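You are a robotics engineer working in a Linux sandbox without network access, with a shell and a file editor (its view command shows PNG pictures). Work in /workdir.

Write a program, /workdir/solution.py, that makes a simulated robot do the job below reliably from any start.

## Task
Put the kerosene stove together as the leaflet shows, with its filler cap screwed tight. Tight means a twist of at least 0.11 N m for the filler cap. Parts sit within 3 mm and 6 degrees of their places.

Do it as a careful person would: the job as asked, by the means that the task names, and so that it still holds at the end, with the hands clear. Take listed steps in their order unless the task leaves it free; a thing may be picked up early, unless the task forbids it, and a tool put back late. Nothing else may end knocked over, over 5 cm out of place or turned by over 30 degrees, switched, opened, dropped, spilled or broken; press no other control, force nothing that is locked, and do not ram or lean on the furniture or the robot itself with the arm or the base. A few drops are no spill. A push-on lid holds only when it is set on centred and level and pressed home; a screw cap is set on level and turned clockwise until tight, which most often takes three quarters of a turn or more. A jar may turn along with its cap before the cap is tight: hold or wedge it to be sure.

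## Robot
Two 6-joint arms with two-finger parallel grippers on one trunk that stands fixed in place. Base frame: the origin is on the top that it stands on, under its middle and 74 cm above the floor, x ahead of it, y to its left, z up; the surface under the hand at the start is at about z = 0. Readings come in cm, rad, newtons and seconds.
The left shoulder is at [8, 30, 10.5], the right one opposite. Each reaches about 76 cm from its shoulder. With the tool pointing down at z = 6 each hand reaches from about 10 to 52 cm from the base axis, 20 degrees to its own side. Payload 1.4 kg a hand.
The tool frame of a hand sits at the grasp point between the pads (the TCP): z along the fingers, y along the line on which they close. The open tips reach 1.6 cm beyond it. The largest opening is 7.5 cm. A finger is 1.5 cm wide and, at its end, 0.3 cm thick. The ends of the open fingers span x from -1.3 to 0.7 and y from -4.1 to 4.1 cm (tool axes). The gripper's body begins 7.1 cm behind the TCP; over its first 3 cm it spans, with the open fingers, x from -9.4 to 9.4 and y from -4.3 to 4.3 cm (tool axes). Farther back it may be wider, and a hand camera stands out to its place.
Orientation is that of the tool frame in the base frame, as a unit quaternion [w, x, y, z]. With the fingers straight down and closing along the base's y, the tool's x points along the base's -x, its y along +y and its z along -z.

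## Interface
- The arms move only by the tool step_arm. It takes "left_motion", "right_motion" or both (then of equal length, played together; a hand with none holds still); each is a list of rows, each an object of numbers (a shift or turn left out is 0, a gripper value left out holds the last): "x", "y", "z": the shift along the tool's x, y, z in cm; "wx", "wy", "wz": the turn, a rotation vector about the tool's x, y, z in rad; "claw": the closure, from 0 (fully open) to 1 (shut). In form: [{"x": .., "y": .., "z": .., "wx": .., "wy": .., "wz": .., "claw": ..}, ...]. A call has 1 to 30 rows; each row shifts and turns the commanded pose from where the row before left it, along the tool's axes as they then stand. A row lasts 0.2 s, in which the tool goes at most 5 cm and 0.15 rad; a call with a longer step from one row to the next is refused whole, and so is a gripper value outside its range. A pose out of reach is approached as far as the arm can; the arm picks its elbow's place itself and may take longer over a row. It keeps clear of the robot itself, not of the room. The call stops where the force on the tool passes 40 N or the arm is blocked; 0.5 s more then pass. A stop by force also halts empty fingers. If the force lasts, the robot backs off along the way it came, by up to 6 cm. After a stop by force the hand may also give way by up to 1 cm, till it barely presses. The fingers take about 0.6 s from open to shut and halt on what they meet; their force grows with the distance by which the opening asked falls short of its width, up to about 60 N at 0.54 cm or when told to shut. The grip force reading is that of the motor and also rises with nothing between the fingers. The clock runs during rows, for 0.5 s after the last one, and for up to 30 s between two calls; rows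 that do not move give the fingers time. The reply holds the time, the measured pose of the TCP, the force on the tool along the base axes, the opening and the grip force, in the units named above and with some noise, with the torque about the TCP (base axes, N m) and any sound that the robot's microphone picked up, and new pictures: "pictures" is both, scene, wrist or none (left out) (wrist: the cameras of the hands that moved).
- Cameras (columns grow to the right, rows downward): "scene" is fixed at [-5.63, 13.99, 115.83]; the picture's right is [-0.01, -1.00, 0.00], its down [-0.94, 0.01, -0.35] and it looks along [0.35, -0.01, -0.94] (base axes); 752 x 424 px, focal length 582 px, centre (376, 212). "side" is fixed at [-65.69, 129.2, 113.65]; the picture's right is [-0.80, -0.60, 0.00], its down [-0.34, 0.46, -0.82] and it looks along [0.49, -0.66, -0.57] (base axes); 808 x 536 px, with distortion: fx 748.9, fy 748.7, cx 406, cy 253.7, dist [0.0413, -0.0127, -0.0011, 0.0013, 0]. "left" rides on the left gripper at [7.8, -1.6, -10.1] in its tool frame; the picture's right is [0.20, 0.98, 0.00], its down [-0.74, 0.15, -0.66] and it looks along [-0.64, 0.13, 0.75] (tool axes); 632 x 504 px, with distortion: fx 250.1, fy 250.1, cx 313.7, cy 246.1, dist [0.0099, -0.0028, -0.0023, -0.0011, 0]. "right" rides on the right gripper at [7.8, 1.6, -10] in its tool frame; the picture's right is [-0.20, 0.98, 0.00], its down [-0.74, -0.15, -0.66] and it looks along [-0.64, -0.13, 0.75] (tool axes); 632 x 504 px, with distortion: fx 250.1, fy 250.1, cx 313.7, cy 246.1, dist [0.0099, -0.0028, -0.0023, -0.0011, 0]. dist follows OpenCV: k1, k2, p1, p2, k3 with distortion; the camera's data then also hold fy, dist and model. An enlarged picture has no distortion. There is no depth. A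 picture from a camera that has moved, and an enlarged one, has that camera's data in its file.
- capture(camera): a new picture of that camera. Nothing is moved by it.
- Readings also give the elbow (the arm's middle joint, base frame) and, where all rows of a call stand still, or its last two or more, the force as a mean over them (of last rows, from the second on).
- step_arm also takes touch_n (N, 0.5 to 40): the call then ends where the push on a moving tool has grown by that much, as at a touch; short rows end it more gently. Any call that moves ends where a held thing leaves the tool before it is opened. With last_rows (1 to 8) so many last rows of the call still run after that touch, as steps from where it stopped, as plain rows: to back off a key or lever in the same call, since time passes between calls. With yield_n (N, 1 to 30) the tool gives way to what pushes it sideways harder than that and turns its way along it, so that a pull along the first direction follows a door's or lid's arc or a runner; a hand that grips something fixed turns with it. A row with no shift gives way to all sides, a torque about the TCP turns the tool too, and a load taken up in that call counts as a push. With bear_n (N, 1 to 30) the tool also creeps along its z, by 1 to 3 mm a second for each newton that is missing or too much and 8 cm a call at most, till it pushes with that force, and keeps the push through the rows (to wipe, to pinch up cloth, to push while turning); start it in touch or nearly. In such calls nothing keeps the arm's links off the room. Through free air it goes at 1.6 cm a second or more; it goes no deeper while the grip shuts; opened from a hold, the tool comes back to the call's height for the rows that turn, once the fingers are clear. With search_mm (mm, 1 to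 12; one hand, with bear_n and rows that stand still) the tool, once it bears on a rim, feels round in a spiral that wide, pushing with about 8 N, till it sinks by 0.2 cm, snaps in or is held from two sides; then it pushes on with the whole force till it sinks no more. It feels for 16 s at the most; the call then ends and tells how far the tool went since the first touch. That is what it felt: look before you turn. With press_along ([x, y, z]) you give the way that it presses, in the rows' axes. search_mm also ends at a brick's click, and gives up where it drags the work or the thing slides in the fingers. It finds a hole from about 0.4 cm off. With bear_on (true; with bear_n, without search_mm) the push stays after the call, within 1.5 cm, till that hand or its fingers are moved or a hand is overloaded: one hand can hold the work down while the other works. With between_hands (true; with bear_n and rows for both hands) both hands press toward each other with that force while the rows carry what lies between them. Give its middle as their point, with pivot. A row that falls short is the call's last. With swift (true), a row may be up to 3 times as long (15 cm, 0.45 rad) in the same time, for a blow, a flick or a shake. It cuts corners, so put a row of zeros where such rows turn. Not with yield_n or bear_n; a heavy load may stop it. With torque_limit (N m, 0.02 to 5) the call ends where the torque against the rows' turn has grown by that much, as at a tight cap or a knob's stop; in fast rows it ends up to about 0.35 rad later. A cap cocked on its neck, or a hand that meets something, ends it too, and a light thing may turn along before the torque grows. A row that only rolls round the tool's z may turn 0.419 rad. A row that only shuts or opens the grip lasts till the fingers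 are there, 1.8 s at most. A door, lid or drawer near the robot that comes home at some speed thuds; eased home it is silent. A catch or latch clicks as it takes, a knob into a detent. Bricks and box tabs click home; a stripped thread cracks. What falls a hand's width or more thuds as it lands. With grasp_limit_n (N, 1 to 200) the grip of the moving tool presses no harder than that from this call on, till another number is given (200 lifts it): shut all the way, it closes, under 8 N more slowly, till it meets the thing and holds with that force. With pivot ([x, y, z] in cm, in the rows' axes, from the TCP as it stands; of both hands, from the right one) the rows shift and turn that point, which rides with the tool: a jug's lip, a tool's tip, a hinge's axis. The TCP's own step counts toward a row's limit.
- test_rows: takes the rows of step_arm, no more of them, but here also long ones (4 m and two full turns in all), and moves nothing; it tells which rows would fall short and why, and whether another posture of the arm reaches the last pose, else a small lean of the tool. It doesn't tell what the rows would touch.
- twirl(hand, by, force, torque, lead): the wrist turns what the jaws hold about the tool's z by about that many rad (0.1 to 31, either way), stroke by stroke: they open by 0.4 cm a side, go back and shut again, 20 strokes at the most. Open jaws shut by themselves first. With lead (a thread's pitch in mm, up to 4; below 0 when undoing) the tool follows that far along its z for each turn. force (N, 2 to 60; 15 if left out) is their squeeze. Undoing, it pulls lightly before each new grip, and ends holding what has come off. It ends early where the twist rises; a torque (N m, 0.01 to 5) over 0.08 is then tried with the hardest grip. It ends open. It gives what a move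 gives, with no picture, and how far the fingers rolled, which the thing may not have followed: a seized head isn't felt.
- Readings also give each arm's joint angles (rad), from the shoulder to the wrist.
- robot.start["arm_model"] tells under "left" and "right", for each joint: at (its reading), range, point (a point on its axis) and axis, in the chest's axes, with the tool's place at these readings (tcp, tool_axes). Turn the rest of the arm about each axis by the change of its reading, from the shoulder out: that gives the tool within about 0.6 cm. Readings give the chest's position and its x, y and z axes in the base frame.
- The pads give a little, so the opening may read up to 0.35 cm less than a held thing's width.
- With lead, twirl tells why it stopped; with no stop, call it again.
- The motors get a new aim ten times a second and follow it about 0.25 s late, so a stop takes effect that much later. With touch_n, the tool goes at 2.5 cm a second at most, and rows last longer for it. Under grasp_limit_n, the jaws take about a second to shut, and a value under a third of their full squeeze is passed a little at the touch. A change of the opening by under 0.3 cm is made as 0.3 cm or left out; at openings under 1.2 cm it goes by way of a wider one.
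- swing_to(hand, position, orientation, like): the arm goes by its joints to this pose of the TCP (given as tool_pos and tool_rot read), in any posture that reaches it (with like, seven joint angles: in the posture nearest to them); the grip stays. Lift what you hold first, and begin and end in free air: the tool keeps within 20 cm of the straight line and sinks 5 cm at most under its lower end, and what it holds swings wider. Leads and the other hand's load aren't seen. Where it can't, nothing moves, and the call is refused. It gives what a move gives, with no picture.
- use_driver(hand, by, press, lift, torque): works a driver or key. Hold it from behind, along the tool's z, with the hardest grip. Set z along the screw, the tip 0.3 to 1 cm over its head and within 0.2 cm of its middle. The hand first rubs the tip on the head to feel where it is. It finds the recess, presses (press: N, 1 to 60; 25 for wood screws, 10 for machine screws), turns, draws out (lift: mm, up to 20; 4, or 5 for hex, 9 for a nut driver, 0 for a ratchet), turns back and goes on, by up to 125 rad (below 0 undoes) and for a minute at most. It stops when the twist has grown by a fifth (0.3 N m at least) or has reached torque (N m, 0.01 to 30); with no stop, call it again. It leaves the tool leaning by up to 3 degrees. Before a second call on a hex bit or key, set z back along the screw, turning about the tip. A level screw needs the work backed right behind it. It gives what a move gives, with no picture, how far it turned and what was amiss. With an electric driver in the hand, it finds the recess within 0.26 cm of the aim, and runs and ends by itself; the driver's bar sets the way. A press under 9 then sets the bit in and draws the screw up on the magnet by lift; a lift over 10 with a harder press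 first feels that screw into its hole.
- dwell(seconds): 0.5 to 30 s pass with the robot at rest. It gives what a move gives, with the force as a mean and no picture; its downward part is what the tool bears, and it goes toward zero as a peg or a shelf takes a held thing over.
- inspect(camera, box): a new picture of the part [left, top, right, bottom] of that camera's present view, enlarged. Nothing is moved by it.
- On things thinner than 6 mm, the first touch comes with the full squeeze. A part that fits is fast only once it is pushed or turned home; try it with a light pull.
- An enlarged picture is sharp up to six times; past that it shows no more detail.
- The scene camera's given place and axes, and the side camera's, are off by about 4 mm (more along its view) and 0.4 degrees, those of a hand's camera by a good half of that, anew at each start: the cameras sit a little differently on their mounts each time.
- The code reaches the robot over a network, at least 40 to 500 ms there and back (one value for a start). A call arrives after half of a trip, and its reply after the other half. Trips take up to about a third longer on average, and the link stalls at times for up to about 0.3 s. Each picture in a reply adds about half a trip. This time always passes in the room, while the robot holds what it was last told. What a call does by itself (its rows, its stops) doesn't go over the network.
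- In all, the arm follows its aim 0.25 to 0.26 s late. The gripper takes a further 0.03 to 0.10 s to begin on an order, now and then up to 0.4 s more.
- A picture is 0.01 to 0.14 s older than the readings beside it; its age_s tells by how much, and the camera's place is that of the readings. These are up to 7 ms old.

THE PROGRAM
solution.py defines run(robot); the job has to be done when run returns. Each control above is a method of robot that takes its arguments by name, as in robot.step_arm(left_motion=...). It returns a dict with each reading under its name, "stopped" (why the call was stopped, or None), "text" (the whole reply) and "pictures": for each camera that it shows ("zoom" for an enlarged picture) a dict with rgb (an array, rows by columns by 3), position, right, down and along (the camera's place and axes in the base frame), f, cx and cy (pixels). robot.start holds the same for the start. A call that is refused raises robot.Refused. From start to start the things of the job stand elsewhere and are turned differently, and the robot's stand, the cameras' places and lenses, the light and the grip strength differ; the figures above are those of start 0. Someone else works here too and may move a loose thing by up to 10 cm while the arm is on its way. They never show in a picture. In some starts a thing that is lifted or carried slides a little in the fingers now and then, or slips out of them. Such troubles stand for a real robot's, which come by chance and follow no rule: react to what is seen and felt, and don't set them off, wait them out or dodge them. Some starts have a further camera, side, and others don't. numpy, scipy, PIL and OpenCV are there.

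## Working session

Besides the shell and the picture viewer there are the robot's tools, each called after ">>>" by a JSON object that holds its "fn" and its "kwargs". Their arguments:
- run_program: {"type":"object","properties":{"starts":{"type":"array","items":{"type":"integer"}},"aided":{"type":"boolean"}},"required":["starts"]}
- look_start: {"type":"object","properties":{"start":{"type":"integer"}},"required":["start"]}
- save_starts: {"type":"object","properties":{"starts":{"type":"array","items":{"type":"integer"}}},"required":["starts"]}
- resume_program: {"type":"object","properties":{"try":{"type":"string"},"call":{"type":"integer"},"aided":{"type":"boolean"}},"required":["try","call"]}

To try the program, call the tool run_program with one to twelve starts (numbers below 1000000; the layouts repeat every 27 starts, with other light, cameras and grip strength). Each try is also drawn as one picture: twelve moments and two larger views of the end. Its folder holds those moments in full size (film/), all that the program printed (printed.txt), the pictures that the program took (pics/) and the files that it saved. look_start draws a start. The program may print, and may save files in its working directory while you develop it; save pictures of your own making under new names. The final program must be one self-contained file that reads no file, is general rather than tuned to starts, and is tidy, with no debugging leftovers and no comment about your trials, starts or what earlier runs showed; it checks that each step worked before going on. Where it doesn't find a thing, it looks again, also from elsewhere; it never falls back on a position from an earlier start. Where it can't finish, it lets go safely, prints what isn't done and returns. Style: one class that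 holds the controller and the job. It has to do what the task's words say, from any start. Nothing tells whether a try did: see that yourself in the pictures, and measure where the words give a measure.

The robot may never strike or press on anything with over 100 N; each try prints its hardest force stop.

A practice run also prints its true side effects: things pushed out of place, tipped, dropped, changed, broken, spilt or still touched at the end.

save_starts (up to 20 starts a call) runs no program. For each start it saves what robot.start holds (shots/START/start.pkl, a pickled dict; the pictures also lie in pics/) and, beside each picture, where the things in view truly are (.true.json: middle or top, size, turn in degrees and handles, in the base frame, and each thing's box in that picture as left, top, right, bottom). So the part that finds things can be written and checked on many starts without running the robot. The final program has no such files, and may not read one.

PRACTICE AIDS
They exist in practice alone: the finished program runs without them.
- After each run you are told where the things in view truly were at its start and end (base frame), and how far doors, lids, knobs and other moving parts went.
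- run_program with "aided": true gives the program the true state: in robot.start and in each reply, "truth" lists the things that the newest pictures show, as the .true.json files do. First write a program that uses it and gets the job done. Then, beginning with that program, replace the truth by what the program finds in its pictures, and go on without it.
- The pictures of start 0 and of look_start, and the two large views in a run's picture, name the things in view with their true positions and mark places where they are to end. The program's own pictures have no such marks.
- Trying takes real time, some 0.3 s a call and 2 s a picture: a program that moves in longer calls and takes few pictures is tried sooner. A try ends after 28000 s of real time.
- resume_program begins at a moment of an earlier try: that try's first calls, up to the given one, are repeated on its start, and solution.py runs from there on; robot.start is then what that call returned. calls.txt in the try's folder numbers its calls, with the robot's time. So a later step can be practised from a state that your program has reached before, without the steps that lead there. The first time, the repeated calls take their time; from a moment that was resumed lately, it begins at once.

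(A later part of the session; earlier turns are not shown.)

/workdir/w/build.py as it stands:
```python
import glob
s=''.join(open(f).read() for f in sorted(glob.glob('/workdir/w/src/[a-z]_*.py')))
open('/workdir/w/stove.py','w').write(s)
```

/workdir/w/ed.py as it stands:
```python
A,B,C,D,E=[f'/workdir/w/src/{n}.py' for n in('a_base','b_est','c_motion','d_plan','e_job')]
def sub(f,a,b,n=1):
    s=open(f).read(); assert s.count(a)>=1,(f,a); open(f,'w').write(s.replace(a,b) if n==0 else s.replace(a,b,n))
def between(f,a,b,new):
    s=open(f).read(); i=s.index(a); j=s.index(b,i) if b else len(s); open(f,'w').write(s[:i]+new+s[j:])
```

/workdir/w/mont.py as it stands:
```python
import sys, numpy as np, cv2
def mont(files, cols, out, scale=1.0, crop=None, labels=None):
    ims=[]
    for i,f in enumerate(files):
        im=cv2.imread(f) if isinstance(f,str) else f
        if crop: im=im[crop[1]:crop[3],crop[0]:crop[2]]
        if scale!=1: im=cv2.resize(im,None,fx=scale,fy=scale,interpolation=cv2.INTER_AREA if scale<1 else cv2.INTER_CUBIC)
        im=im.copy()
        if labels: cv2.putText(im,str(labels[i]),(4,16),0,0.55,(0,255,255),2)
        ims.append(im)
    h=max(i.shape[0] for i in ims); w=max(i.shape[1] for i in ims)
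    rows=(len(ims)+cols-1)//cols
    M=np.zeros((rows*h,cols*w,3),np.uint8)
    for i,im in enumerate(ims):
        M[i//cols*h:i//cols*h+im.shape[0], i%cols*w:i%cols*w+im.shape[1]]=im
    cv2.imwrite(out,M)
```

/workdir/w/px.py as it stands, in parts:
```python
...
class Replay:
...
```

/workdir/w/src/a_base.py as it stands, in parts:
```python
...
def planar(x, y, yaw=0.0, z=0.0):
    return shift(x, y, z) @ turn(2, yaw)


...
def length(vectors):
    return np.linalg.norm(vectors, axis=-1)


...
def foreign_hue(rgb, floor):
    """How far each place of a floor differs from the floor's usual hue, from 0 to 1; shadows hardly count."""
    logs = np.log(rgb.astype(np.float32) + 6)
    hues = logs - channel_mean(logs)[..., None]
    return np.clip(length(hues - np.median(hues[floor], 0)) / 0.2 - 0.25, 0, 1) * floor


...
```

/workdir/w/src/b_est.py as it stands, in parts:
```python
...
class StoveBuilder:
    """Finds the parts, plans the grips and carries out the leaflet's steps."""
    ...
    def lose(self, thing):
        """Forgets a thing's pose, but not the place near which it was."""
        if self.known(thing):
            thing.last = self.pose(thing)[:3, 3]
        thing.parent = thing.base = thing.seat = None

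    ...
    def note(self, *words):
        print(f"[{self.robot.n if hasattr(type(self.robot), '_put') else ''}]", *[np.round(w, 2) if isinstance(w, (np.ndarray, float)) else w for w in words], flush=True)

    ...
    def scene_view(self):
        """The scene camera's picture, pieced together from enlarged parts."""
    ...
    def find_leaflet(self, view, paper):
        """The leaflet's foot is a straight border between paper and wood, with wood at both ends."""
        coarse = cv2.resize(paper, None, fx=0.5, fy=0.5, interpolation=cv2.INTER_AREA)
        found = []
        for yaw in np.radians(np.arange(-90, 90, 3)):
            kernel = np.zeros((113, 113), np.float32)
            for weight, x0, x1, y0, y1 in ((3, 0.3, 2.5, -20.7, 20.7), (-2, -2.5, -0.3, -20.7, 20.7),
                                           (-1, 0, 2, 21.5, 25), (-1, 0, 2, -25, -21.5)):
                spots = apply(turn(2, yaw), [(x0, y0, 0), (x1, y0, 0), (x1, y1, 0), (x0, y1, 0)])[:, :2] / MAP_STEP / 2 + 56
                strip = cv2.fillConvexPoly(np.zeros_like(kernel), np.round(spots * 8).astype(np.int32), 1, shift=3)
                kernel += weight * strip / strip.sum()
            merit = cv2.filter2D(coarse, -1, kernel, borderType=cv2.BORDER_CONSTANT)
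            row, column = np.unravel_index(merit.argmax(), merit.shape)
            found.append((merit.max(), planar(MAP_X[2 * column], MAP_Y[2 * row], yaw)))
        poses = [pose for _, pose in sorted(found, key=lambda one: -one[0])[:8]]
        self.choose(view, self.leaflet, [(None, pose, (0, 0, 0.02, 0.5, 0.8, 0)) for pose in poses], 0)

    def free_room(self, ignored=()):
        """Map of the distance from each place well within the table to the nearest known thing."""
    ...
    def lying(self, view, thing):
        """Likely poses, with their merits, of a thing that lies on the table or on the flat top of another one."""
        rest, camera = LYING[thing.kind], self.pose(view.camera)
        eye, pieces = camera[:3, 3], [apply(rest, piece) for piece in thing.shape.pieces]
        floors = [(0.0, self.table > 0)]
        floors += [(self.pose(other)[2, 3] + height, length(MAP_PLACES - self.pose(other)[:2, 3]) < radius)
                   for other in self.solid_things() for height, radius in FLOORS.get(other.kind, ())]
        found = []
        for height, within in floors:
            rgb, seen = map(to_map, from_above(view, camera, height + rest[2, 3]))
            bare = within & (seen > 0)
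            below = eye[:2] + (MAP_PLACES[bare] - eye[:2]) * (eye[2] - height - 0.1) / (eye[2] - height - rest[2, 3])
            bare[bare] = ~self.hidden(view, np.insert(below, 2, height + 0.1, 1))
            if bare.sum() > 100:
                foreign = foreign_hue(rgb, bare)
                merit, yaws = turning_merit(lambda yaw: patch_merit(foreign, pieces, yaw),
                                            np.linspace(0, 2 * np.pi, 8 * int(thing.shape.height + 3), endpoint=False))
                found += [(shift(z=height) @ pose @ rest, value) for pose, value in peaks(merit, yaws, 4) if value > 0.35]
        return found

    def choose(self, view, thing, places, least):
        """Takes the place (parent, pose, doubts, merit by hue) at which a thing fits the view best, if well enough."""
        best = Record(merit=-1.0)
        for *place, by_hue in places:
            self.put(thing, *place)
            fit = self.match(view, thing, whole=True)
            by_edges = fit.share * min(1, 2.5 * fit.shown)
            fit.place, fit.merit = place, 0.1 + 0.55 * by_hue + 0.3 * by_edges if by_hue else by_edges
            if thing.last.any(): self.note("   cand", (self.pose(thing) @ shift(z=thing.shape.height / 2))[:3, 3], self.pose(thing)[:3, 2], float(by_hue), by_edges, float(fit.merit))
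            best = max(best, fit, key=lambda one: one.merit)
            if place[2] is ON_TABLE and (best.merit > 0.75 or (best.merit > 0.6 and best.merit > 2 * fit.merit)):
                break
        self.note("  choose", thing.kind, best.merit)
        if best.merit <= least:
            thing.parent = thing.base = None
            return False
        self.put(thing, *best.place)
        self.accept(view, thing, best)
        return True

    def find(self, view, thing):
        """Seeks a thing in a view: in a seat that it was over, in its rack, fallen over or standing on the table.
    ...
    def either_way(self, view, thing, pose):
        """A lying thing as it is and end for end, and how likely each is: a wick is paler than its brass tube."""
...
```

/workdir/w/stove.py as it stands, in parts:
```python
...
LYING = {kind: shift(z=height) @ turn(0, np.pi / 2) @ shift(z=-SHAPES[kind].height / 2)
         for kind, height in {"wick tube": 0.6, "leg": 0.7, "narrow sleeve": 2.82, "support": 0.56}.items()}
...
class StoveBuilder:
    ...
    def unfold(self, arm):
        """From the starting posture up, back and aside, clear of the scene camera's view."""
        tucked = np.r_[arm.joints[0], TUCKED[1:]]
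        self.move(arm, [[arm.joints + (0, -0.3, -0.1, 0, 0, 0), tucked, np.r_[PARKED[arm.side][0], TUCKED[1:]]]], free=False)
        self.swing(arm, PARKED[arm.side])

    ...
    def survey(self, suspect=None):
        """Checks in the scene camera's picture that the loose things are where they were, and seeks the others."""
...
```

>>> {"fn": "run_program", "kwargs": {"starts": [3,9,18,24,11,25,4,22], "aided": true}}

```text
start 3: the program ran to its end; ended at 22 s after 14 calls; force stops 0; side effects: none; picture: runs/018_start3/film.png
truly, at the start (base frame, cm): stove tank middle [40.9, 19.7, 5.2], turned -82.0 degrees; wick tube middle [22.7, -7.0, 4.0], turned -94.0 degrees; wick tube middle [22.4, -10.6, 4.0], turned -94.0 degrees; wick tube middle [22.2, -14.2, 4.0], turned -94.0 degrees; wick tube middle [21.9, -17.8, 4.0], turned -94.0 degrees; wick tube middle [27.1, -7.4, 4.0], turned -94.0 degrees; wick tube middle [26.8, -11.0, 4.0], turned -94.0 degrees; wick tube middle [26.6, -14.5, 4.0], turned -94.0 degrees; wick tube middle [26.3, -18.1, 4.0], turned -94.0 degrees; draught drum middle [42.6, -8.7, 3.9], turned -11.0 degrees; wide burner sleeve middle [27.6, -28.8, 4.9], turned 82.0 degrees; narrow burner sleeve middle [10.8, -3.8, 5.7], turned 166.0 degrees; flame spreader middle [21.4, 4.5, 1.5], turned -79.0 degrees; stove leg middle [23.0, 46.4, 8.3], turned -90.0 degrees; stove leg middle [23.0, 42.4, 8.3], turned -90.0 degrees; stove leg middle [23.0, 38.4, 8.3], turned -90.0 degrees
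truly, at the end (base frame, cm): stove tank middle [40.9, 19.7, 5.2], turned -82.0 degrees; wick tube middle [22.7, -7.0, 4.0], turned -94.0 degrees; wick tube middle [22.4, -10.6, 4.0], turned -94.0 degrees; wick tube middle [22.2, -14.2, 4.0], turned -94.0 degrees; wick tube middle [21.9, -17.8, 4.0], turned -94.0 degrees; wick tube middle [27.1, -7.4, 4.0], turned -94.0 degrees; wick tube middle [26.8, -11.0, 4.0], turned -94.0 degrees; wick tube middle [26.6, -14.5, 4.0], turned -94.0 degrees; wick tube middle [26.3, -18.1, 4.0], turned -94.0 degrees; draught drum middle [42.6, -8.7, 3.9], turned -11.0 degrees; wide burner sleeve middle [27.6, -28.8, 4.9], turned 82.0 degrees; narrow burner sleeve middle [10.8, -3.8, 5.7], turned 166.0 degrees; flame spreader middle [21.4, 4.5, 1.5], turned -79.0 degrees; stove leg middle [23.0, 46.4, 8.3], turned -90.0 degrees; stove leg middle [23.0, 42.4, 8.3], turned -90.0 degrees; stove leg middle [23.0, 38.4, 8.3], turned -90.0 degrees
EXCEPTION

start 9: the program ran to its end; ended at 17 s after 14 calls; force stops 0; side effects: none; picture: runs/018_start9/film.png
truly, at the start (base frame, cm): stove tank middle [39.7, 31.8, 5.2], turned 91.0 degrees; wick tube middle [19.6, 11.8, 4.0], turned -93.0 degrees; wick tube middle [19.4, 8.2, 4.0], turned -93.0 degrees; wick tube middle [19.3, 4.6, 4.0], turned -93.0 degrees; wick tube middle [19.1, 1.0, 4.0], turned -93.0 degrees; wick tube middle [24.0, 11.6, 4.0], turned -93.0 degrees; wick tube middle [23.8, 8.0, 4.0], turned -93.0 degrees; wick tube middle [23.7, 4.4, 4.0], turned -93.0 degrees; wick tube middle [23.5, 0.8, 4.0], turned -93.0 degrees; draught drum middle [44.6, 7.9, 3.9], turned -88.0 degrees; wide burner sleeve middle [27.3, -14.4, 4.9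], turned -147.0 degrees; narrow burner sleeve middle [51.7, -7.2, 5.7], turned -69.0 degrees; flame spreader middle [19.1, 37.0, 1.5], turned -25.0 degrees; stove leg middle [2.5, 52.7, 8.3], turned -54.0 degrees; stove leg middle [4.8, 49.4, 8.3], turned -54.0 degrees; stove leg middle [7.1, 46.2, 8.3], turned -54.0 degrees
truly, at the end (base frame, cm): stove tank middle [39.7, 31.8, 5.2], turned 91.0 degrees; wick tube middle [19.6, 11.8, 4.0], turned -93.0 degrees; wick tube middle [19.4, 8.2, 4.0], turned -93.0 degrees; wick tube middle [19.3, 4.6, 4.0], turned -93.0 degrees; wick tube middle [19.1, 1.0, 4.0], turned -93.0 degrees; wick tube middle [24.0, 11.6, 4.0], turned -93.0 degrees; wick tube middle [23.8, 8.0, 4.0], turned -93.0 degrees; wick tube middle [23.7, 4.4, 4.0], turned -93.0 degrees; wick tube middle [23.5, 0.8, 4.0], turned -93.0 degrees; draught drum middle [44.6, 7.9, 3.9], turned -88.0 degrees; wide burner sleeve middle [27.3, -14.4, 4.9], turned -147.0 degrees; narrow burner sleeve middle [51.7, -7.2, 5.7], turned -69.0 degrees; flame spreader middle [19.1, 37.0, 1.5], turned -25.0 degrees; stove leg middle [2.5, 52.7, 8.3], turned -54.0 degrees; stove leg middle [4.8, 49.4, 8.3], turned -54.0 degrees; stove leg middle [7.1, 46.2, 8.3], turned -54.0 degrees
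EXCEPTION

start 18: the program ran to its end; ended at 24 s after 14 calls; force stops 0; side effects: none; picture: runs/018_start18/film.png
truly, at the start (base frame, cm): stove tank middle [32.5, -23.4, 5.2], turned -81.0 degrees; wick tube middle [12.5, -48.1, 4.0], turned -89.0 degrees; wick tube middle [12.6, -51.6, 4.0], turned -89.0 degrees; wick tube middle [12.6, -55.2, 4.0], turned -89.0 degrees; wick tube middle [12.7, -58.8, 4.0], turned -89.0 degrees; wick tube middle [16.9, -48.0, 4.0], turned -89.0 degrees; wick tube middle [17.0, -51.6, 4.0], turned -89.0 degrees; wick tube middle [17.0, -55.2, 4.0], turned -89.0 degrees; wick tube middle [17.1, -58.8, 4.0], turned -89.0 degrees; draught drum middle [48.9, -49.4, 3.9], turned -86.0 degrees; wide burner sleeve middle [38.8, -74.7, 4.9], turned -64.0 degrees; narrow burner sleeve middle [23.9, -44.2, 5.7], turned -76.0 degrees; flame spreader middle [17.7, -67.8, 1.5], turned -59.0 degrees; stove leg middle [11.3, -1.8, 8.3], turned -84.0 degrees; stove leg middle [11.7, -5.7, 8.3], turned -84.0 degrees; stove leg middle [12.2, -9.7, 8.3], turned -84.0 degrees
truly, at the end (base frame, cm): stove tank middle [32.5, -23.4, 5.2], turned -81.0 degrees; wick tube middle [12.5, -48.1, 4.0], turned -89.0 degrees; wick tube middle [12.6, -51.6, 4.0], turned -89.0 degrees; wick tube middle [12.6, -55.2, 4.0], turned -89.0 degrees; wick tube middle [12.7, -58.8, 4.0], turned -89.0 degrees; wick tube middle [16.9, -48.0, 4.0], turned -89.0 degrees; wick tube middle [17.0, -51.6, 4.0], turned -89.0 degrees; wick tube middle [17.0, -55.2, 4.0], turned -89.0 degrees; wick tube middle [17.1, -58.8, 4.0], turned -89.0 degrees; draught drum middle [48.9, -49.4, 3.9], turned -86.0 degrees; wide burner sleeve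 middle [38.8, -74.7, 4.9], turned -64.0 degrees; narrow burner sleeve middle [23.9, -44.2, 5.7], turned -76.0 degrees; flame spreader middle [17.7, -67.8, 1.5], turned -59.0 degrees; stove leg middle [11.3, -1.8, 8.3], turned -84.0 degrees; stove leg middle [11.7, -5.7, 8.3], turned -84.0 degrees; stove leg middle [12.2, -9.7, 8.3], turned -84.0 degrees
EXCEPTION

start 24: the program ran to its end; ended at 21 s after 14 calls; force stops 0; side effects: none; picture: runs/018_start24/film.png
truly, at the start (base frame, cm): stove tank middle [38.7, -6.6, 5.2], turned -88.0 degrees; wick tube middle [20.0, -31.4, 4.0], turned -89.0 degrees; wick tube middle [20.0, -35.0, 4.0], turned -89.0 degrees; wick tube middle [20.1, -38.6, 4.0], turned -89.0 degrees; wick tube middle [20.1, -42.2, 4.0], turned -89.0 degrees; wick tube middle [24.4, -31.4, 4.0], turned -89.0 degrees; wick tube middle [24.4, -35.0, 4.0], turned -89.0 degrees; wick tube middle [24.5, -38.6, 4.0], turned -89.0 degrees; wick tube middle [24.5, -42.2, 4.0], turned -89.0 degrees; draught drum middle [45.5, -28.5, 3.9], turned -90.0 degrees; wide burner sleeve middle [43.7, -49.7, 4.9], turned -7.0 degrees; narrow burner sleeve middle [16.4, -22.5, 5.7], turned -8.0 degrees; flame spreader middle [14.8, -5.0, 1.5], turned -49.0 degrees; stove leg middle [16.4, 12.8, 8.3], turned -114.0 degrees; stove leg middle [14.7, 9.1, 8.3], turned -114.0 degrees; stove leg middle [13.1, 5.5, 8.3], turned -114.0 degrees
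truly, at the end (base frame, cm): stove tank middle [38.7, -6.6, 5.2], turned -88.0 degrees; wick tube middle [20.0, -31.4, 4.0], turned -89.0 degrees; wick tube middle [20.0, -35.0, 4.0], turned -89.0 degrees; wick tube middle [20.1, -38.6, 4.0], turned -89.0 degrees; wick tube middle [20.1, -42.2, 4.0], turned -89.0 degrees; wick tube middle [24.4, -31.4, 4.0], turned -89.0 degrees; wick tube middle [24.4, -35.0, 4.0], turned -89.0 degrees; wick tube middle [24.5, -38.6, 4.0], turned -89.0 degrees; wick tube middle [24.5, -42.2, 4.0], turned -89.0 degrees; draught drum middle [45.5, -28.5, 3.9], turned -90.0 degrees; wide burner sleeve middle [43.7, -49.7, 4.9], turned -7.0 degrees; narrow burner sleeve middle [16.4, -22.5, 5.7], turned -8.0 degrees; flame spreader middle [14.8, -5.0, 1.5], turned -49.0 degrees; stove leg middle [16.4, 12.8, 8.3], turned -114.0 degrees; stove leg middle [14.7, 9.1, 8.3], turned -114.0 degrees; stove leg middle [13.1, 5.5, 8.3], turned -114.0 degrees
EXCEPTION

start 11: the program ran to its end; ended at 19 s after 14 calls; force stops 0; side effects: none; picture: runs/018_start11/film.png
truly, at the start (base frame, cm): stove tank middle [35.1, 14.6, 5.2], turned -86.0 degrees; wick tube middle [14.9, -10.9, 4.0], turned -98.0 degrees; wick tube middle [14.4, -14.5, 4.0], turned -98.0 degrees; wick tube middle [13.8, -18.0, 4.0], turned -98.0 degrees; wick tube middle [13.3, -21.6, 4.0], turned -98.0 degrees; wick tube middle [19.2, -11.6, 4.0], turned -98.0 degrees; wick tube middle [18.7, -15.1, 4.0], turned -98.0 degrees; wick tube middle [18.2, -18.7, 4.0], turned -98.0 degrees; wick tube middle [17.7, -22.3, 4.0], turned -98.0 degrees; draught drum middle [45.9, -9.7, 3.9], turned -88.0 degrees; wide burner sleeve middle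 [34.2, -32.3, 4.9], turned -6.0 degrees; narrow burner sleeve middle [29.3, -4.1, 5.7], turned 169.0 degrees; flame spreader middle [10.6, -0.5, 1.5], turned 93.0 degrees; stove leg middle [20.7, 47.9, 8.3], turned -100.0 degrees; stove leg middle [20.0, 44.0, 8.3], turned -100.0 degrees; stove leg middle [19.3, 40.0, 8.3], turned -100.0 degrees
truly, at the end (base frame, cm): stove tank middle [35.1, 14.6, 5.2], turned -86.0 degrees; wick tube middle [14.9, -10.9, 4.0], turned -98.0 degrees; wick tube middle [14.4, -14.5, 4.0], turned -98.0 degrees; wick tube middle [13.8, -18.0, 4.0], turned -98.0 degrees; wick tube middle [13.3, -21.6, 4.0], turned -98.0 degrees; wick tube middle [19.2, -11.6, 4.0], turned -98.0 degrees; wick tube middle [18.7, -15.1, 4.0], turned -98.0 degrees; wick tube middle [18.2, -18.7, 4.0], turned -98.0 degrees; wick tube middle [17.7, -22.3, 4.0], turned -98.0 degrees; draught drum middle [45.9, -9.7, 3.9], turned -88.0 degrees; wide burner sleeve middle [34.2, -32.3, 4.9], turned -6.0 degrees; narrow burner sleeve middle [29.3, -4.1, 5.7], turned 169.0 degrees; flame spreader middle [10.6, -0.5, 1.5], turned 93.0 degrees; stove leg middle [20.7, 47.9, 8.3], turned -100.0 degrees; stove leg middle [20.0, 44.0, 8.3], turned -100.0 degrees; stove leg middle [19.3, 40.0, 8.3], turned -100.0 degrees
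EXCEPTION

start 25: the program ran to its end; ended at 17 s after 14 calls; force stops 0; side effects: none; picture: runs/018_start25/film.png
truly, at the start (base frame, cm): stove tank middle [34.7, 4.7, 5.2], turned -97.0 degrees; wick tube middle [27.6, -12.5, 4.0], turned -87.0 degrees; wick tube middle [27.8, -16.1, 4.0], turned -87.0 degrees; wick tube middle [27.9, -19.7, 4.0], turned -87.0 degrees; wick tube middle [28.1, -23.3, 4.0], turned -87.0 degrees; wick tube middle [32.0, -12.3, 4.0], turned -87.0 degrees; wick tube middle [32.2, -15.9, 4.0], turned -87.0 degrees; wick tube middle [32.3, -19.5, 4.0], turned -87.0 degrees; wick tube middle [32.5, -23.1, 4.0], turned -87.0 degrees; draught drum middle [46.5, -19.6, 3.9], turned -77.0 degrees; wide burner sleeve middle [51.9, -43.1, 4.9], turned -143.0 degrees; narrow burner sleeve middle [24.2, -36.5, 5.7], turned -23.0 degrees; flame spreader middle [9.3, -10.0, 1.5], turned -87.0 degrees; stove leg middle [19.6, 38.0, 8.3], turned -80.0 degrees; stove leg middle [20.3, 34.0, 8.3], turned -80.0 degrees; stove leg middle [21.0, 30.1, 8.3], turned -80.0 degrees
truly, at the end (base frame, cm): stove tank middle [34.7, 4.7, 5.2], turned -97.0 degrees; wick tube middle [27.6, -12.5, 4.0], turned -87.0 degrees; wick tube middle [27.8, -16.1, 4.0], turned -87.0 degrees; wick tube middle [27.9, -19.7, 4.0], turned -87.0 degrees; wick tube middle [28.1, -23.3, 4.0], turned -87.0 degrees; wick tube middle [32.0, -12.3, 4.0], turned -87.0 degrees; wick tube middle [32.2, -15.9, 4.0], turned -87.0 degrees; wick tube middle [32.3, -19.5, 4.0], turned -87.0 degrees; wick tube middle [32.5, -23.1, 4.0], turned -87.0 degrees; draught drum middle [46.5, -19.6, 3.9], turned -77.0 degrees; wide burner sleeve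 middle [51.9, -43.1, 4.9], turned -143.0 degrees; narrow burner sleeve middle [24.2, -36.5, 5.7], turned -23.0 degrees; flame spreader middle [9.3, -10.0, 1.5], turned -87.0 degrees; stove leg middle [19.6, 38.0, 8.3], turned -80.0 degrees; stove leg middle [20.3, 34.0, 8.3], turned -80.0 degrees; stove leg middle [21.0, 30.1, 8.3], turned -80.0 degrees
EXCEPTION

start 4: the program ran to its end; ended at 16 s after 14 calls; force stops 0; side effects: none; picture: runs/018_start4/film.png
truly, at the start (base frame, cm): stove tank middle [36.8, 14.5, 5.2], turned -91.0 degrees; wick tube middle [18.6, -10.3, 4.0], turned -80.0 degrees; wick tube middle [19.2, -13.8, 4.0], turned -80.0 degrees; wick tube middle [19.9, -17.4, 4.0], turned -80.0 degrees; wick tube middle [20.5, -20.9, 4.0], turned -80.0 degrees; wick tube middle [22.9, -9.5, 4.0], turned -80.0 degrees; wick tube middle [23.5, -13.1, 4.0], turned -80.0 degrees; wick tube middle [24.2, -16.6, 4.0], turned -80.0 degrees; wick tube middle [24.8, -20.1, 4.0], turned -80.0 degrees; draught drum middle [44.6, -10.9, 3.9], turned -90.0 degrees; wide burner sleeve middle [41.0, -31.8, 4.9], turned 52.0 degrees; narrow burner sleeve middle [30.8, -2.4, 5.7], turned -92.0 degrees; flame spreader middle [15.8, 13.4, 1.5], turned 95.0 degrees; stove leg middle [18.8, 41.2, 8.3], turned -96.0 degrees; stove leg middle [18.4, 37.2, 8.3], turned -96.0 degrees; stove leg middle [18.0, 33.2, 8.3], turned -96.0 degrees
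truly, at the end (base frame, cm): stove tank middle [36.8, 14.5, 5.2], turned -91.0 degrees; wick tube middle [18.6, -10.3, 4.0], turned -80.0 degrees; wick tube middle [19.2, -13.8, 4.0], turned -80.0 degrees; wick tube middle [19.9, -17.4, 4.0], turned -80.0 degrees; wick tube middle [20.5, -20.9, 4.0], turned -80.0 degrees; wick tube middle [22.9, -9.5, 4.0], turned -80.0 degrees; wick tube middle [23.5, -13.1, 4.0], turned -80.0 degrees; wick tube middle [24.2, -16.6, 4.0], turned -80.0 degrees; wick tube middle [24.8, -20.1, 4.0], turned -80.0 degrees; draught drum middle [44.6, -10.9, 3.9], turned -90.0 degrees; wide burner sleeve middle [41.0, -31.8, 4.9], turned 52.0 degrees; narrow burner sleeve middle [30.8, -2.4, 5.7], turned -92.0 degrees; flame spreader middle [15.8, 13.4, 1.5], turned 95.0 degrees; stove leg middle [18.8, 41.2, 8.3], turned -96.0 degrees; stove leg middle [18.4, 37.2, 8.3], turned -96.0 degrees; stove leg middle [18.0, 33.2, 8.3], turned -96.0 degrees
EXCEPTION

start 22: the program ran to its end; ended at 20 s after 14 calls; force stops 0; side effects: none; picture: runs/018_start22/film.png
truly, at the start (base frame, cm): stove tank middle [38.2, -12.7, 5.2], turned -82.0 degrees; wick tube middle [25.5, -35.1, 4.0], turned -82.0 degrees; wick tube middle [26.0, -38.6, 4.0], turned -82.0 degrees; wick tube middle [26.5, -42.2, 4.0], turned -82.0 degrees; wick tube middle [27.0, -45.8, 4.0], turned -82.0 degrees; wick tube middle [29.9, -34.5, 4.0], turned -82.0 degrees; wick tube middle [30.4, -38.1, 4.0], turned -82.0 degrees; wick tube middle [30.9, -41.6, 4.0], turned -82.0 degrees; wick tube middle [31.4, -45.2, 4.0], turned -82.0 degrees; draught drum middle [45.2, -40.5, 3.9], turned -80.0 degrees; wide burner sleeve middle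 [45.1, -65.4, 4.9], turned -61.0 degrees; narrow burner sleeve middle [16.4, -47.9, 5.7], turned -129.0 degrees; flame spreader middle [13.0, -7.2, 1.5], turned 98.0 degrees; stove leg middle [21.3, 14.1, 8.3], turned -81.0 degrees; stove leg middle [22.0, 10.2, 8.3], turned -81.0 degrees; stove leg middle [22.6, 6.2, 8.3], turned -81.0 degrees
truly, at the end (base frame, cm): stove tank middle [38.2, -12.7, 5.2], turned -82.0 degrees; wick tube middle [25.5, -35.1, 4.0], turned -82.0 degrees; wick tube middle [26.0, -38.6, 4.0], turned -82.0 degrees; wick tube middle [26.5, -42.2, 4.0], turned -82.0 degrees; wick tube middle [27.0, -45.8, 4.0], turned -82.0 degrees; wick tube middle [29.9, -34.5, 4.0], turned -82.0 degrees; wick tube middle [30.4, -38.1, 4.0], turned -82.0 degrees; wick tube middle [30.9, -41.6, 4.0], turned -82.0 degrees; wick tube middle [31.4, -45.2, 4.0], turned -82.0 degrees; draught drum middle [45.2, -40.5, 3.9], turned -80.0 degrees; wide burner sleeve middle [45.1, -65.4, 4.9], turned -61.0 degrees; narrow burner sleeve middle [16.4, -47.9, 5.7], turned -129.0 degrees; flame spreader middle [13.0, -7.2, 1.5], turned 98.0 degrees; stove leg middle [21.3, 14.1, 8.3], turned -81.0 degrees; stove leg middle [22.0, 10.2, 8.3], turned -81.0 degrees; stove leg middle [22.6, 6.2, 8.3], turned -81.0 degrees
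EXCEPTION
```

```bash
cd /workdir/w && tail -5 ../runs/018_start3/log.txt; python3 - <<'E'
from ed import *
sub(B,"[(None, pose, (0, 0, 0.02, 0.5, 0.8, 0)) for pose in poses]","[(None, pose, (0, 0, 0.02, 0.5, 0.8, 0), 0) for pose in poses]")
E
python3 build.py; cat > smoke.py <<'E'
"""smoke test: survey on a recorded run, then seek each kind that can lie"""
from dbg import *
import io,contextlib
b=StoveBuilder(Replay(sys.argv[1] if len(sys.argv)>1 else '018_start3'))
for a in b.arms: b.unfold(a)
v=b.scene_view(); b.scene_view=lambda: v
with contextlib.redirect_stdout(io.StringIO()): b.survey()
print(all(map(b.known,b.things)))
for t in (b.wicks[0],b.legs[0],b.narrow,b.supports[0]):
    b.lose(t); t0=time.time(); print(t.kind,b.find(v,t),time.time()-t0)
with contextlib.redirect_stdout(io.StringIO()): b.survey(b.drum)
print(list(b.either_way(v,b.wicks[0],planar(30,0)@LYING['wick tube'])))
E
python3 smoke.py
```

```text
  File "/workdir/w/stove.py", line 1207, in choose
    fit.place, fit.merit = place, 0.1 + 0.55 * by_hue + 0.3 * by_edges if by_hue else by_edges
                                        ~~~~~^~~~~~~~
TypeError: can't multiply sequence by non-int of type 'float'
cpu 1.739283279
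True
[]    cand [-7.2 31.2  0.6] [-0.64  0.77  0.  ] 0.62 0.13 0.48
[]    cand [-7.2 31.2  0.6] [ 0.64 -0.77 -0.  ] 0.43 0.12 0.37
[]    cand [ -8.7 -45.3   0.6] [-0.09  1.    0.  ] 0.5 0.02 0.38
[]    cand [ -8.7 -45.3   0.6] [ 0.09 -1.   -0.  ] 0.35 0.07 0.31
[]    cand [ 45.9 -46.8   0.6] [0.94 0.34 0.  ] 0.35 0.1 0.32
[]    cand [ 45.9 -46.8   0.6] [-0.94 -0.34 -0.  ] 0.49 0.06 0.39
[]    cand [ 12.6 -47.7   0.6] [ 1.   -0.09  0.  ] 0.47 0.09 0.38
[]    cand [ 12.6 -47.7   0.6] [-1.    0.09 -0.  ] 0.33 0.05 0.29
[]    cand [29.4  20.7   6.66] [-0.09 -1.    0.  ] 0.32 0.19 0.33
[]    cand [29.4  20.7   6.66] [ 0.09  1.   -0.  ] 0.46 0.17 0.41
[]    cand [30.3  24.3   6.66] [0.42 0.91 0.  ] 0.42 0.12 0.37
[]    cand [30.3  24.3   6.66] [-0.42 -0.91 -0.  ] 0.3 0.21 0.33
[]    cand [49.2  47.1   1.08] [0.57 0.82 0.  ] 0.41 0.17 0.38
[]    cand [49.2  47.1   1.08] [-0.57 -0.82 -0.  ] 0.29 0.15 0.31
[]    cand [49.8  52.5   1.08] [-0.34  0.94  0.  ] 0.41 0.22 0.39
[]    cand [49.8  52.5   1.08] [ 0.34 -0.94 -0.  ] 0.29 0.18 0.31
[]    cand [45.   44.7   1.08] [-1.   -0.09  0.  ] 0.28 0.08 0.28
[]    cand [45.   44.7   1.08] [ 1.    0.09 -0.  ] 0.4 0.18 0.37
[]    cand [45.   56.1   1.08] [ 1.   -0.09  0.  ] 0.39 0.19 0.37
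[]    cand [45.   56.1   1.08] [-1.    0.09 -0.  ] 0.27 0.14 0.29
[]   choose wick tube 0.48
wick tube False 5.314528942108154
[]    cand [ 16.8 -47.7   0.7] [1. 0. 0.] 0.5 0.14 0.42
[]    cand [ 16.8 -47.7   0.7] [-1. -0. -0.] 0.42 0.11 0.36
[]    cand [ 41.1 -47.1   0.7] [-0.99 -0.14  0.  ] 0.47 0.17 0.41
[]    cand [ 41.1 -47.1   0.7] [ 0.99  0.14 -0.  ] 0.4 0.12 0.36
[]    cand [ 30.6 -47.7   0.7] [1. 0. 0.] 0.46 0.18 0.41
[]    cand [ 30.6 -47.7   0.7] [-1. -0. -0.] 0.39 0.16 0.36
[]    cand [-8.7 26.4  0.7] [-0.05 -1.    0.  ] 0.45 0.05 0.36
[]    cand [-8.7 26.4  0.7] [ 0.05  1.   -0.  ] 0.39 0.24 0.38
[]   choose leg 0.42
leg False 11.689420461654663
[]    cand [ 15.   -46.2    2.82] [ 0.99 -0.11  0.  ] 0.65 0.0 0.46
[]    cand [ 15.   -46.2    2.82] [-0.99  0.11 -0.  ] 0.65 0.0 0.46
[]    cand [ 19.8  -45.6    2.82] [1. 0. 0.] 0.53 0.29 0.48
[]    cand [ 19.8  -45.6    2.82] [-1. -0. -0.] 0.53 0.29 0.48
[]    cand [ 30.9  -46.2    2.82] [0.99 0.11 0.  ] 0.53 0.01 0.39
[]    cand [ 30.9  -46.2    2.82] [-0.99 -0.11 -0.  ] 0.53 0.01 0.39
[]    cand [ 27.3  -46.2    2.82] [ 0.99 -0.11  0.  ] 0.52 0.01 0.39
[]    cand [ 27.3  -46.2    2.82] [-0.99  0.11 -0.  ] 0.52 0.01 0.39
[]    cand [47.4 49.8  3.3] [ 0. -1.  0.] 0.42 0.14 0.38
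[]    cand [47.4 49.8  3.3] [ 0.  1. -0.] 0.42 0.14 0.37
[]    cand [46.8 51.9  3.3] [ 0.58 -0.82  0.  ] 0.42 0.16 0.38
[]    cand [46.8 51.9  3.3] [-0.58  0.82 -0.  ] 0.42 0.15 0.37
[]    cand [42.6 46.8  3.3] [ 0.92 -0.38  0.  ] 0.41 0.09 0.35
[]    cand [42.6 46.8  3.3] [-0.92  0.38 -0.  ] 0.41 0.09 0.35
[]    cand [42.6 53.1  3.3] [0.92 0.38 0.  ] 0.4 0.08 0.34
[]    cand [42.6 53.1  3.3] [-0.92 -0.38 -0.  ] 0.4 0.08 0.34
[]    cand [10.8 -3.6  5.7] [0. 0. 1.] 0.0 0.87 0.87
[]   choose narrow sleeve 0.87
narrow sleeve True 8.768501281738281
[]    cand [ -6.9  -46.8    0.56] [ 0. -1.  0.] 0.69 0.13 0.52
[]    cand [ -6.9  -46.8    0.56] [ 0.  1. -0.] 0.69 0.13 0.52
[]    cand [ 11.7  -47.1    0.56] [ 0. -1.  0.] 0.59 0.2 0.48
[]    cand [ 11.7  -47.1    0.56] [ 0.  1. -0.] 0.59 0.23 0.49
[]    cand [-7.2  30.9   0.56] [0.13 0.99 0.  ] 0.49 0.08 0.39
[]    cand [-7.2  30.9   0.56] [-0.13 -0.99 -0.  ] 0.49 0.05 0.39
[]    cand [ 45.3  -46.8    0.56] [-0.38 -0.92  0.  ] 0.47 0.1 0.39
[]    cand [ 45.3  -46.8    0.56] [ 0.38  0.92 -0.  ] 0.47 0.06 0.37
[]    cand [30.6  21.    6.62] [-0.99  0.13  0.  ] 0.48 0.25 0.44
[]    cand [30.6  21.    6.62] [ 0.99 -0.13 -0.  ] 0.48 0.23 0.43
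[]    cand [40.2  29.7   6.62] [-0.99  0.13  0.  ] 0.44 0.14 0.39
[]    cand [40.2  29.7   6.62] [ 0.99 -0.13 -0.  ] 0.44 0.1 0.38
[]    cand [31.8  24.6   6.62] [ 0.87 -0.5   0.  ] 0.41 0.17 0.38
[]    cand [31.8  24.6   6.62] [-0.87  0.5  -0.  ] 0.41 0.23 0.4
[]    cand [24.   60.9   1.88] [0. 0. 1.] 0.0 0.82 0.82
[]   choose support 0.82
support True 3.9685237407684326
[(array([[1., 0., 0., 0.],
       [0., 1., 0., 0.],
       [0., 0., 1., 0.],
       [0., 0., 0., 1.]]), np.float64(1.0)), (array([[-1. ,  0. ,  0. ,  0. ],
       [ 0. ,  1. ,  0. ,  0. ],
       [-0. ,  0. , -1. ,  6.2],
       [ 0. ,  0. ,  0. ,  1. ]]), np.float64(0.7))]
```

```bash
cd /workdir/w && python3 - <<'E'
from ed import *
sub(A,"    return np.clip(length(hues - np.median(hues[floor], 0)) / 0.2 - 0.25, 0, 1) * floor\n",
"""    apart = length(hues - np.median(hues[floor], 0))
    usual = np.median(apart[floor])
    return np.clip((apart - 2 * usual) / (0.15 + 2 * usual), 0, 1) * floor
""")
sub(B,"floors = [(0.0, self.table > 0)]","floors = [(0.0, self.free_room() > 0)]")
sub(B,'if thing.last.any(): self.note("   cand"','if thing.last.any() and fit.merit > 0.45: self.note("   cand"')
E
python3 build.py; python3 smoke.py | head -20
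```

```text
True
[]   choose wick tube 0.39
wick tube False 4.575637578964233
[]   choose leg -1.0
leg False 10.197844743728638
[]    cand [10.8 -3.6  5.7] [0. 0. 1.] 0.0 0.87 0.87
[]   choose narrow sleeve 0.87
narrow sleeve True 8.241753816604614
[]    cand [24.   60.9   1.88] [0. 0. 1.] 0.0 0.82 0.82
[]   choose support 0.82
support True 3.5977823734283447
[(array([[1., 0., 0., 0.],
       [0., 1., 0., 0.],
       [0., 0., 1., 0.],
       [0., 0., 0., 1.]]), np.float64(1.0)), (array([[-1. ,  0. ,  0. ,  0. ],
       [ 0. ,  1. ,  0. ,  0. ],
       [-0. ,  0. , -1. ,  6.2],
       [ 0. ,  0. ,  0. ,  1. ]]), np.float64(0.7))]
```

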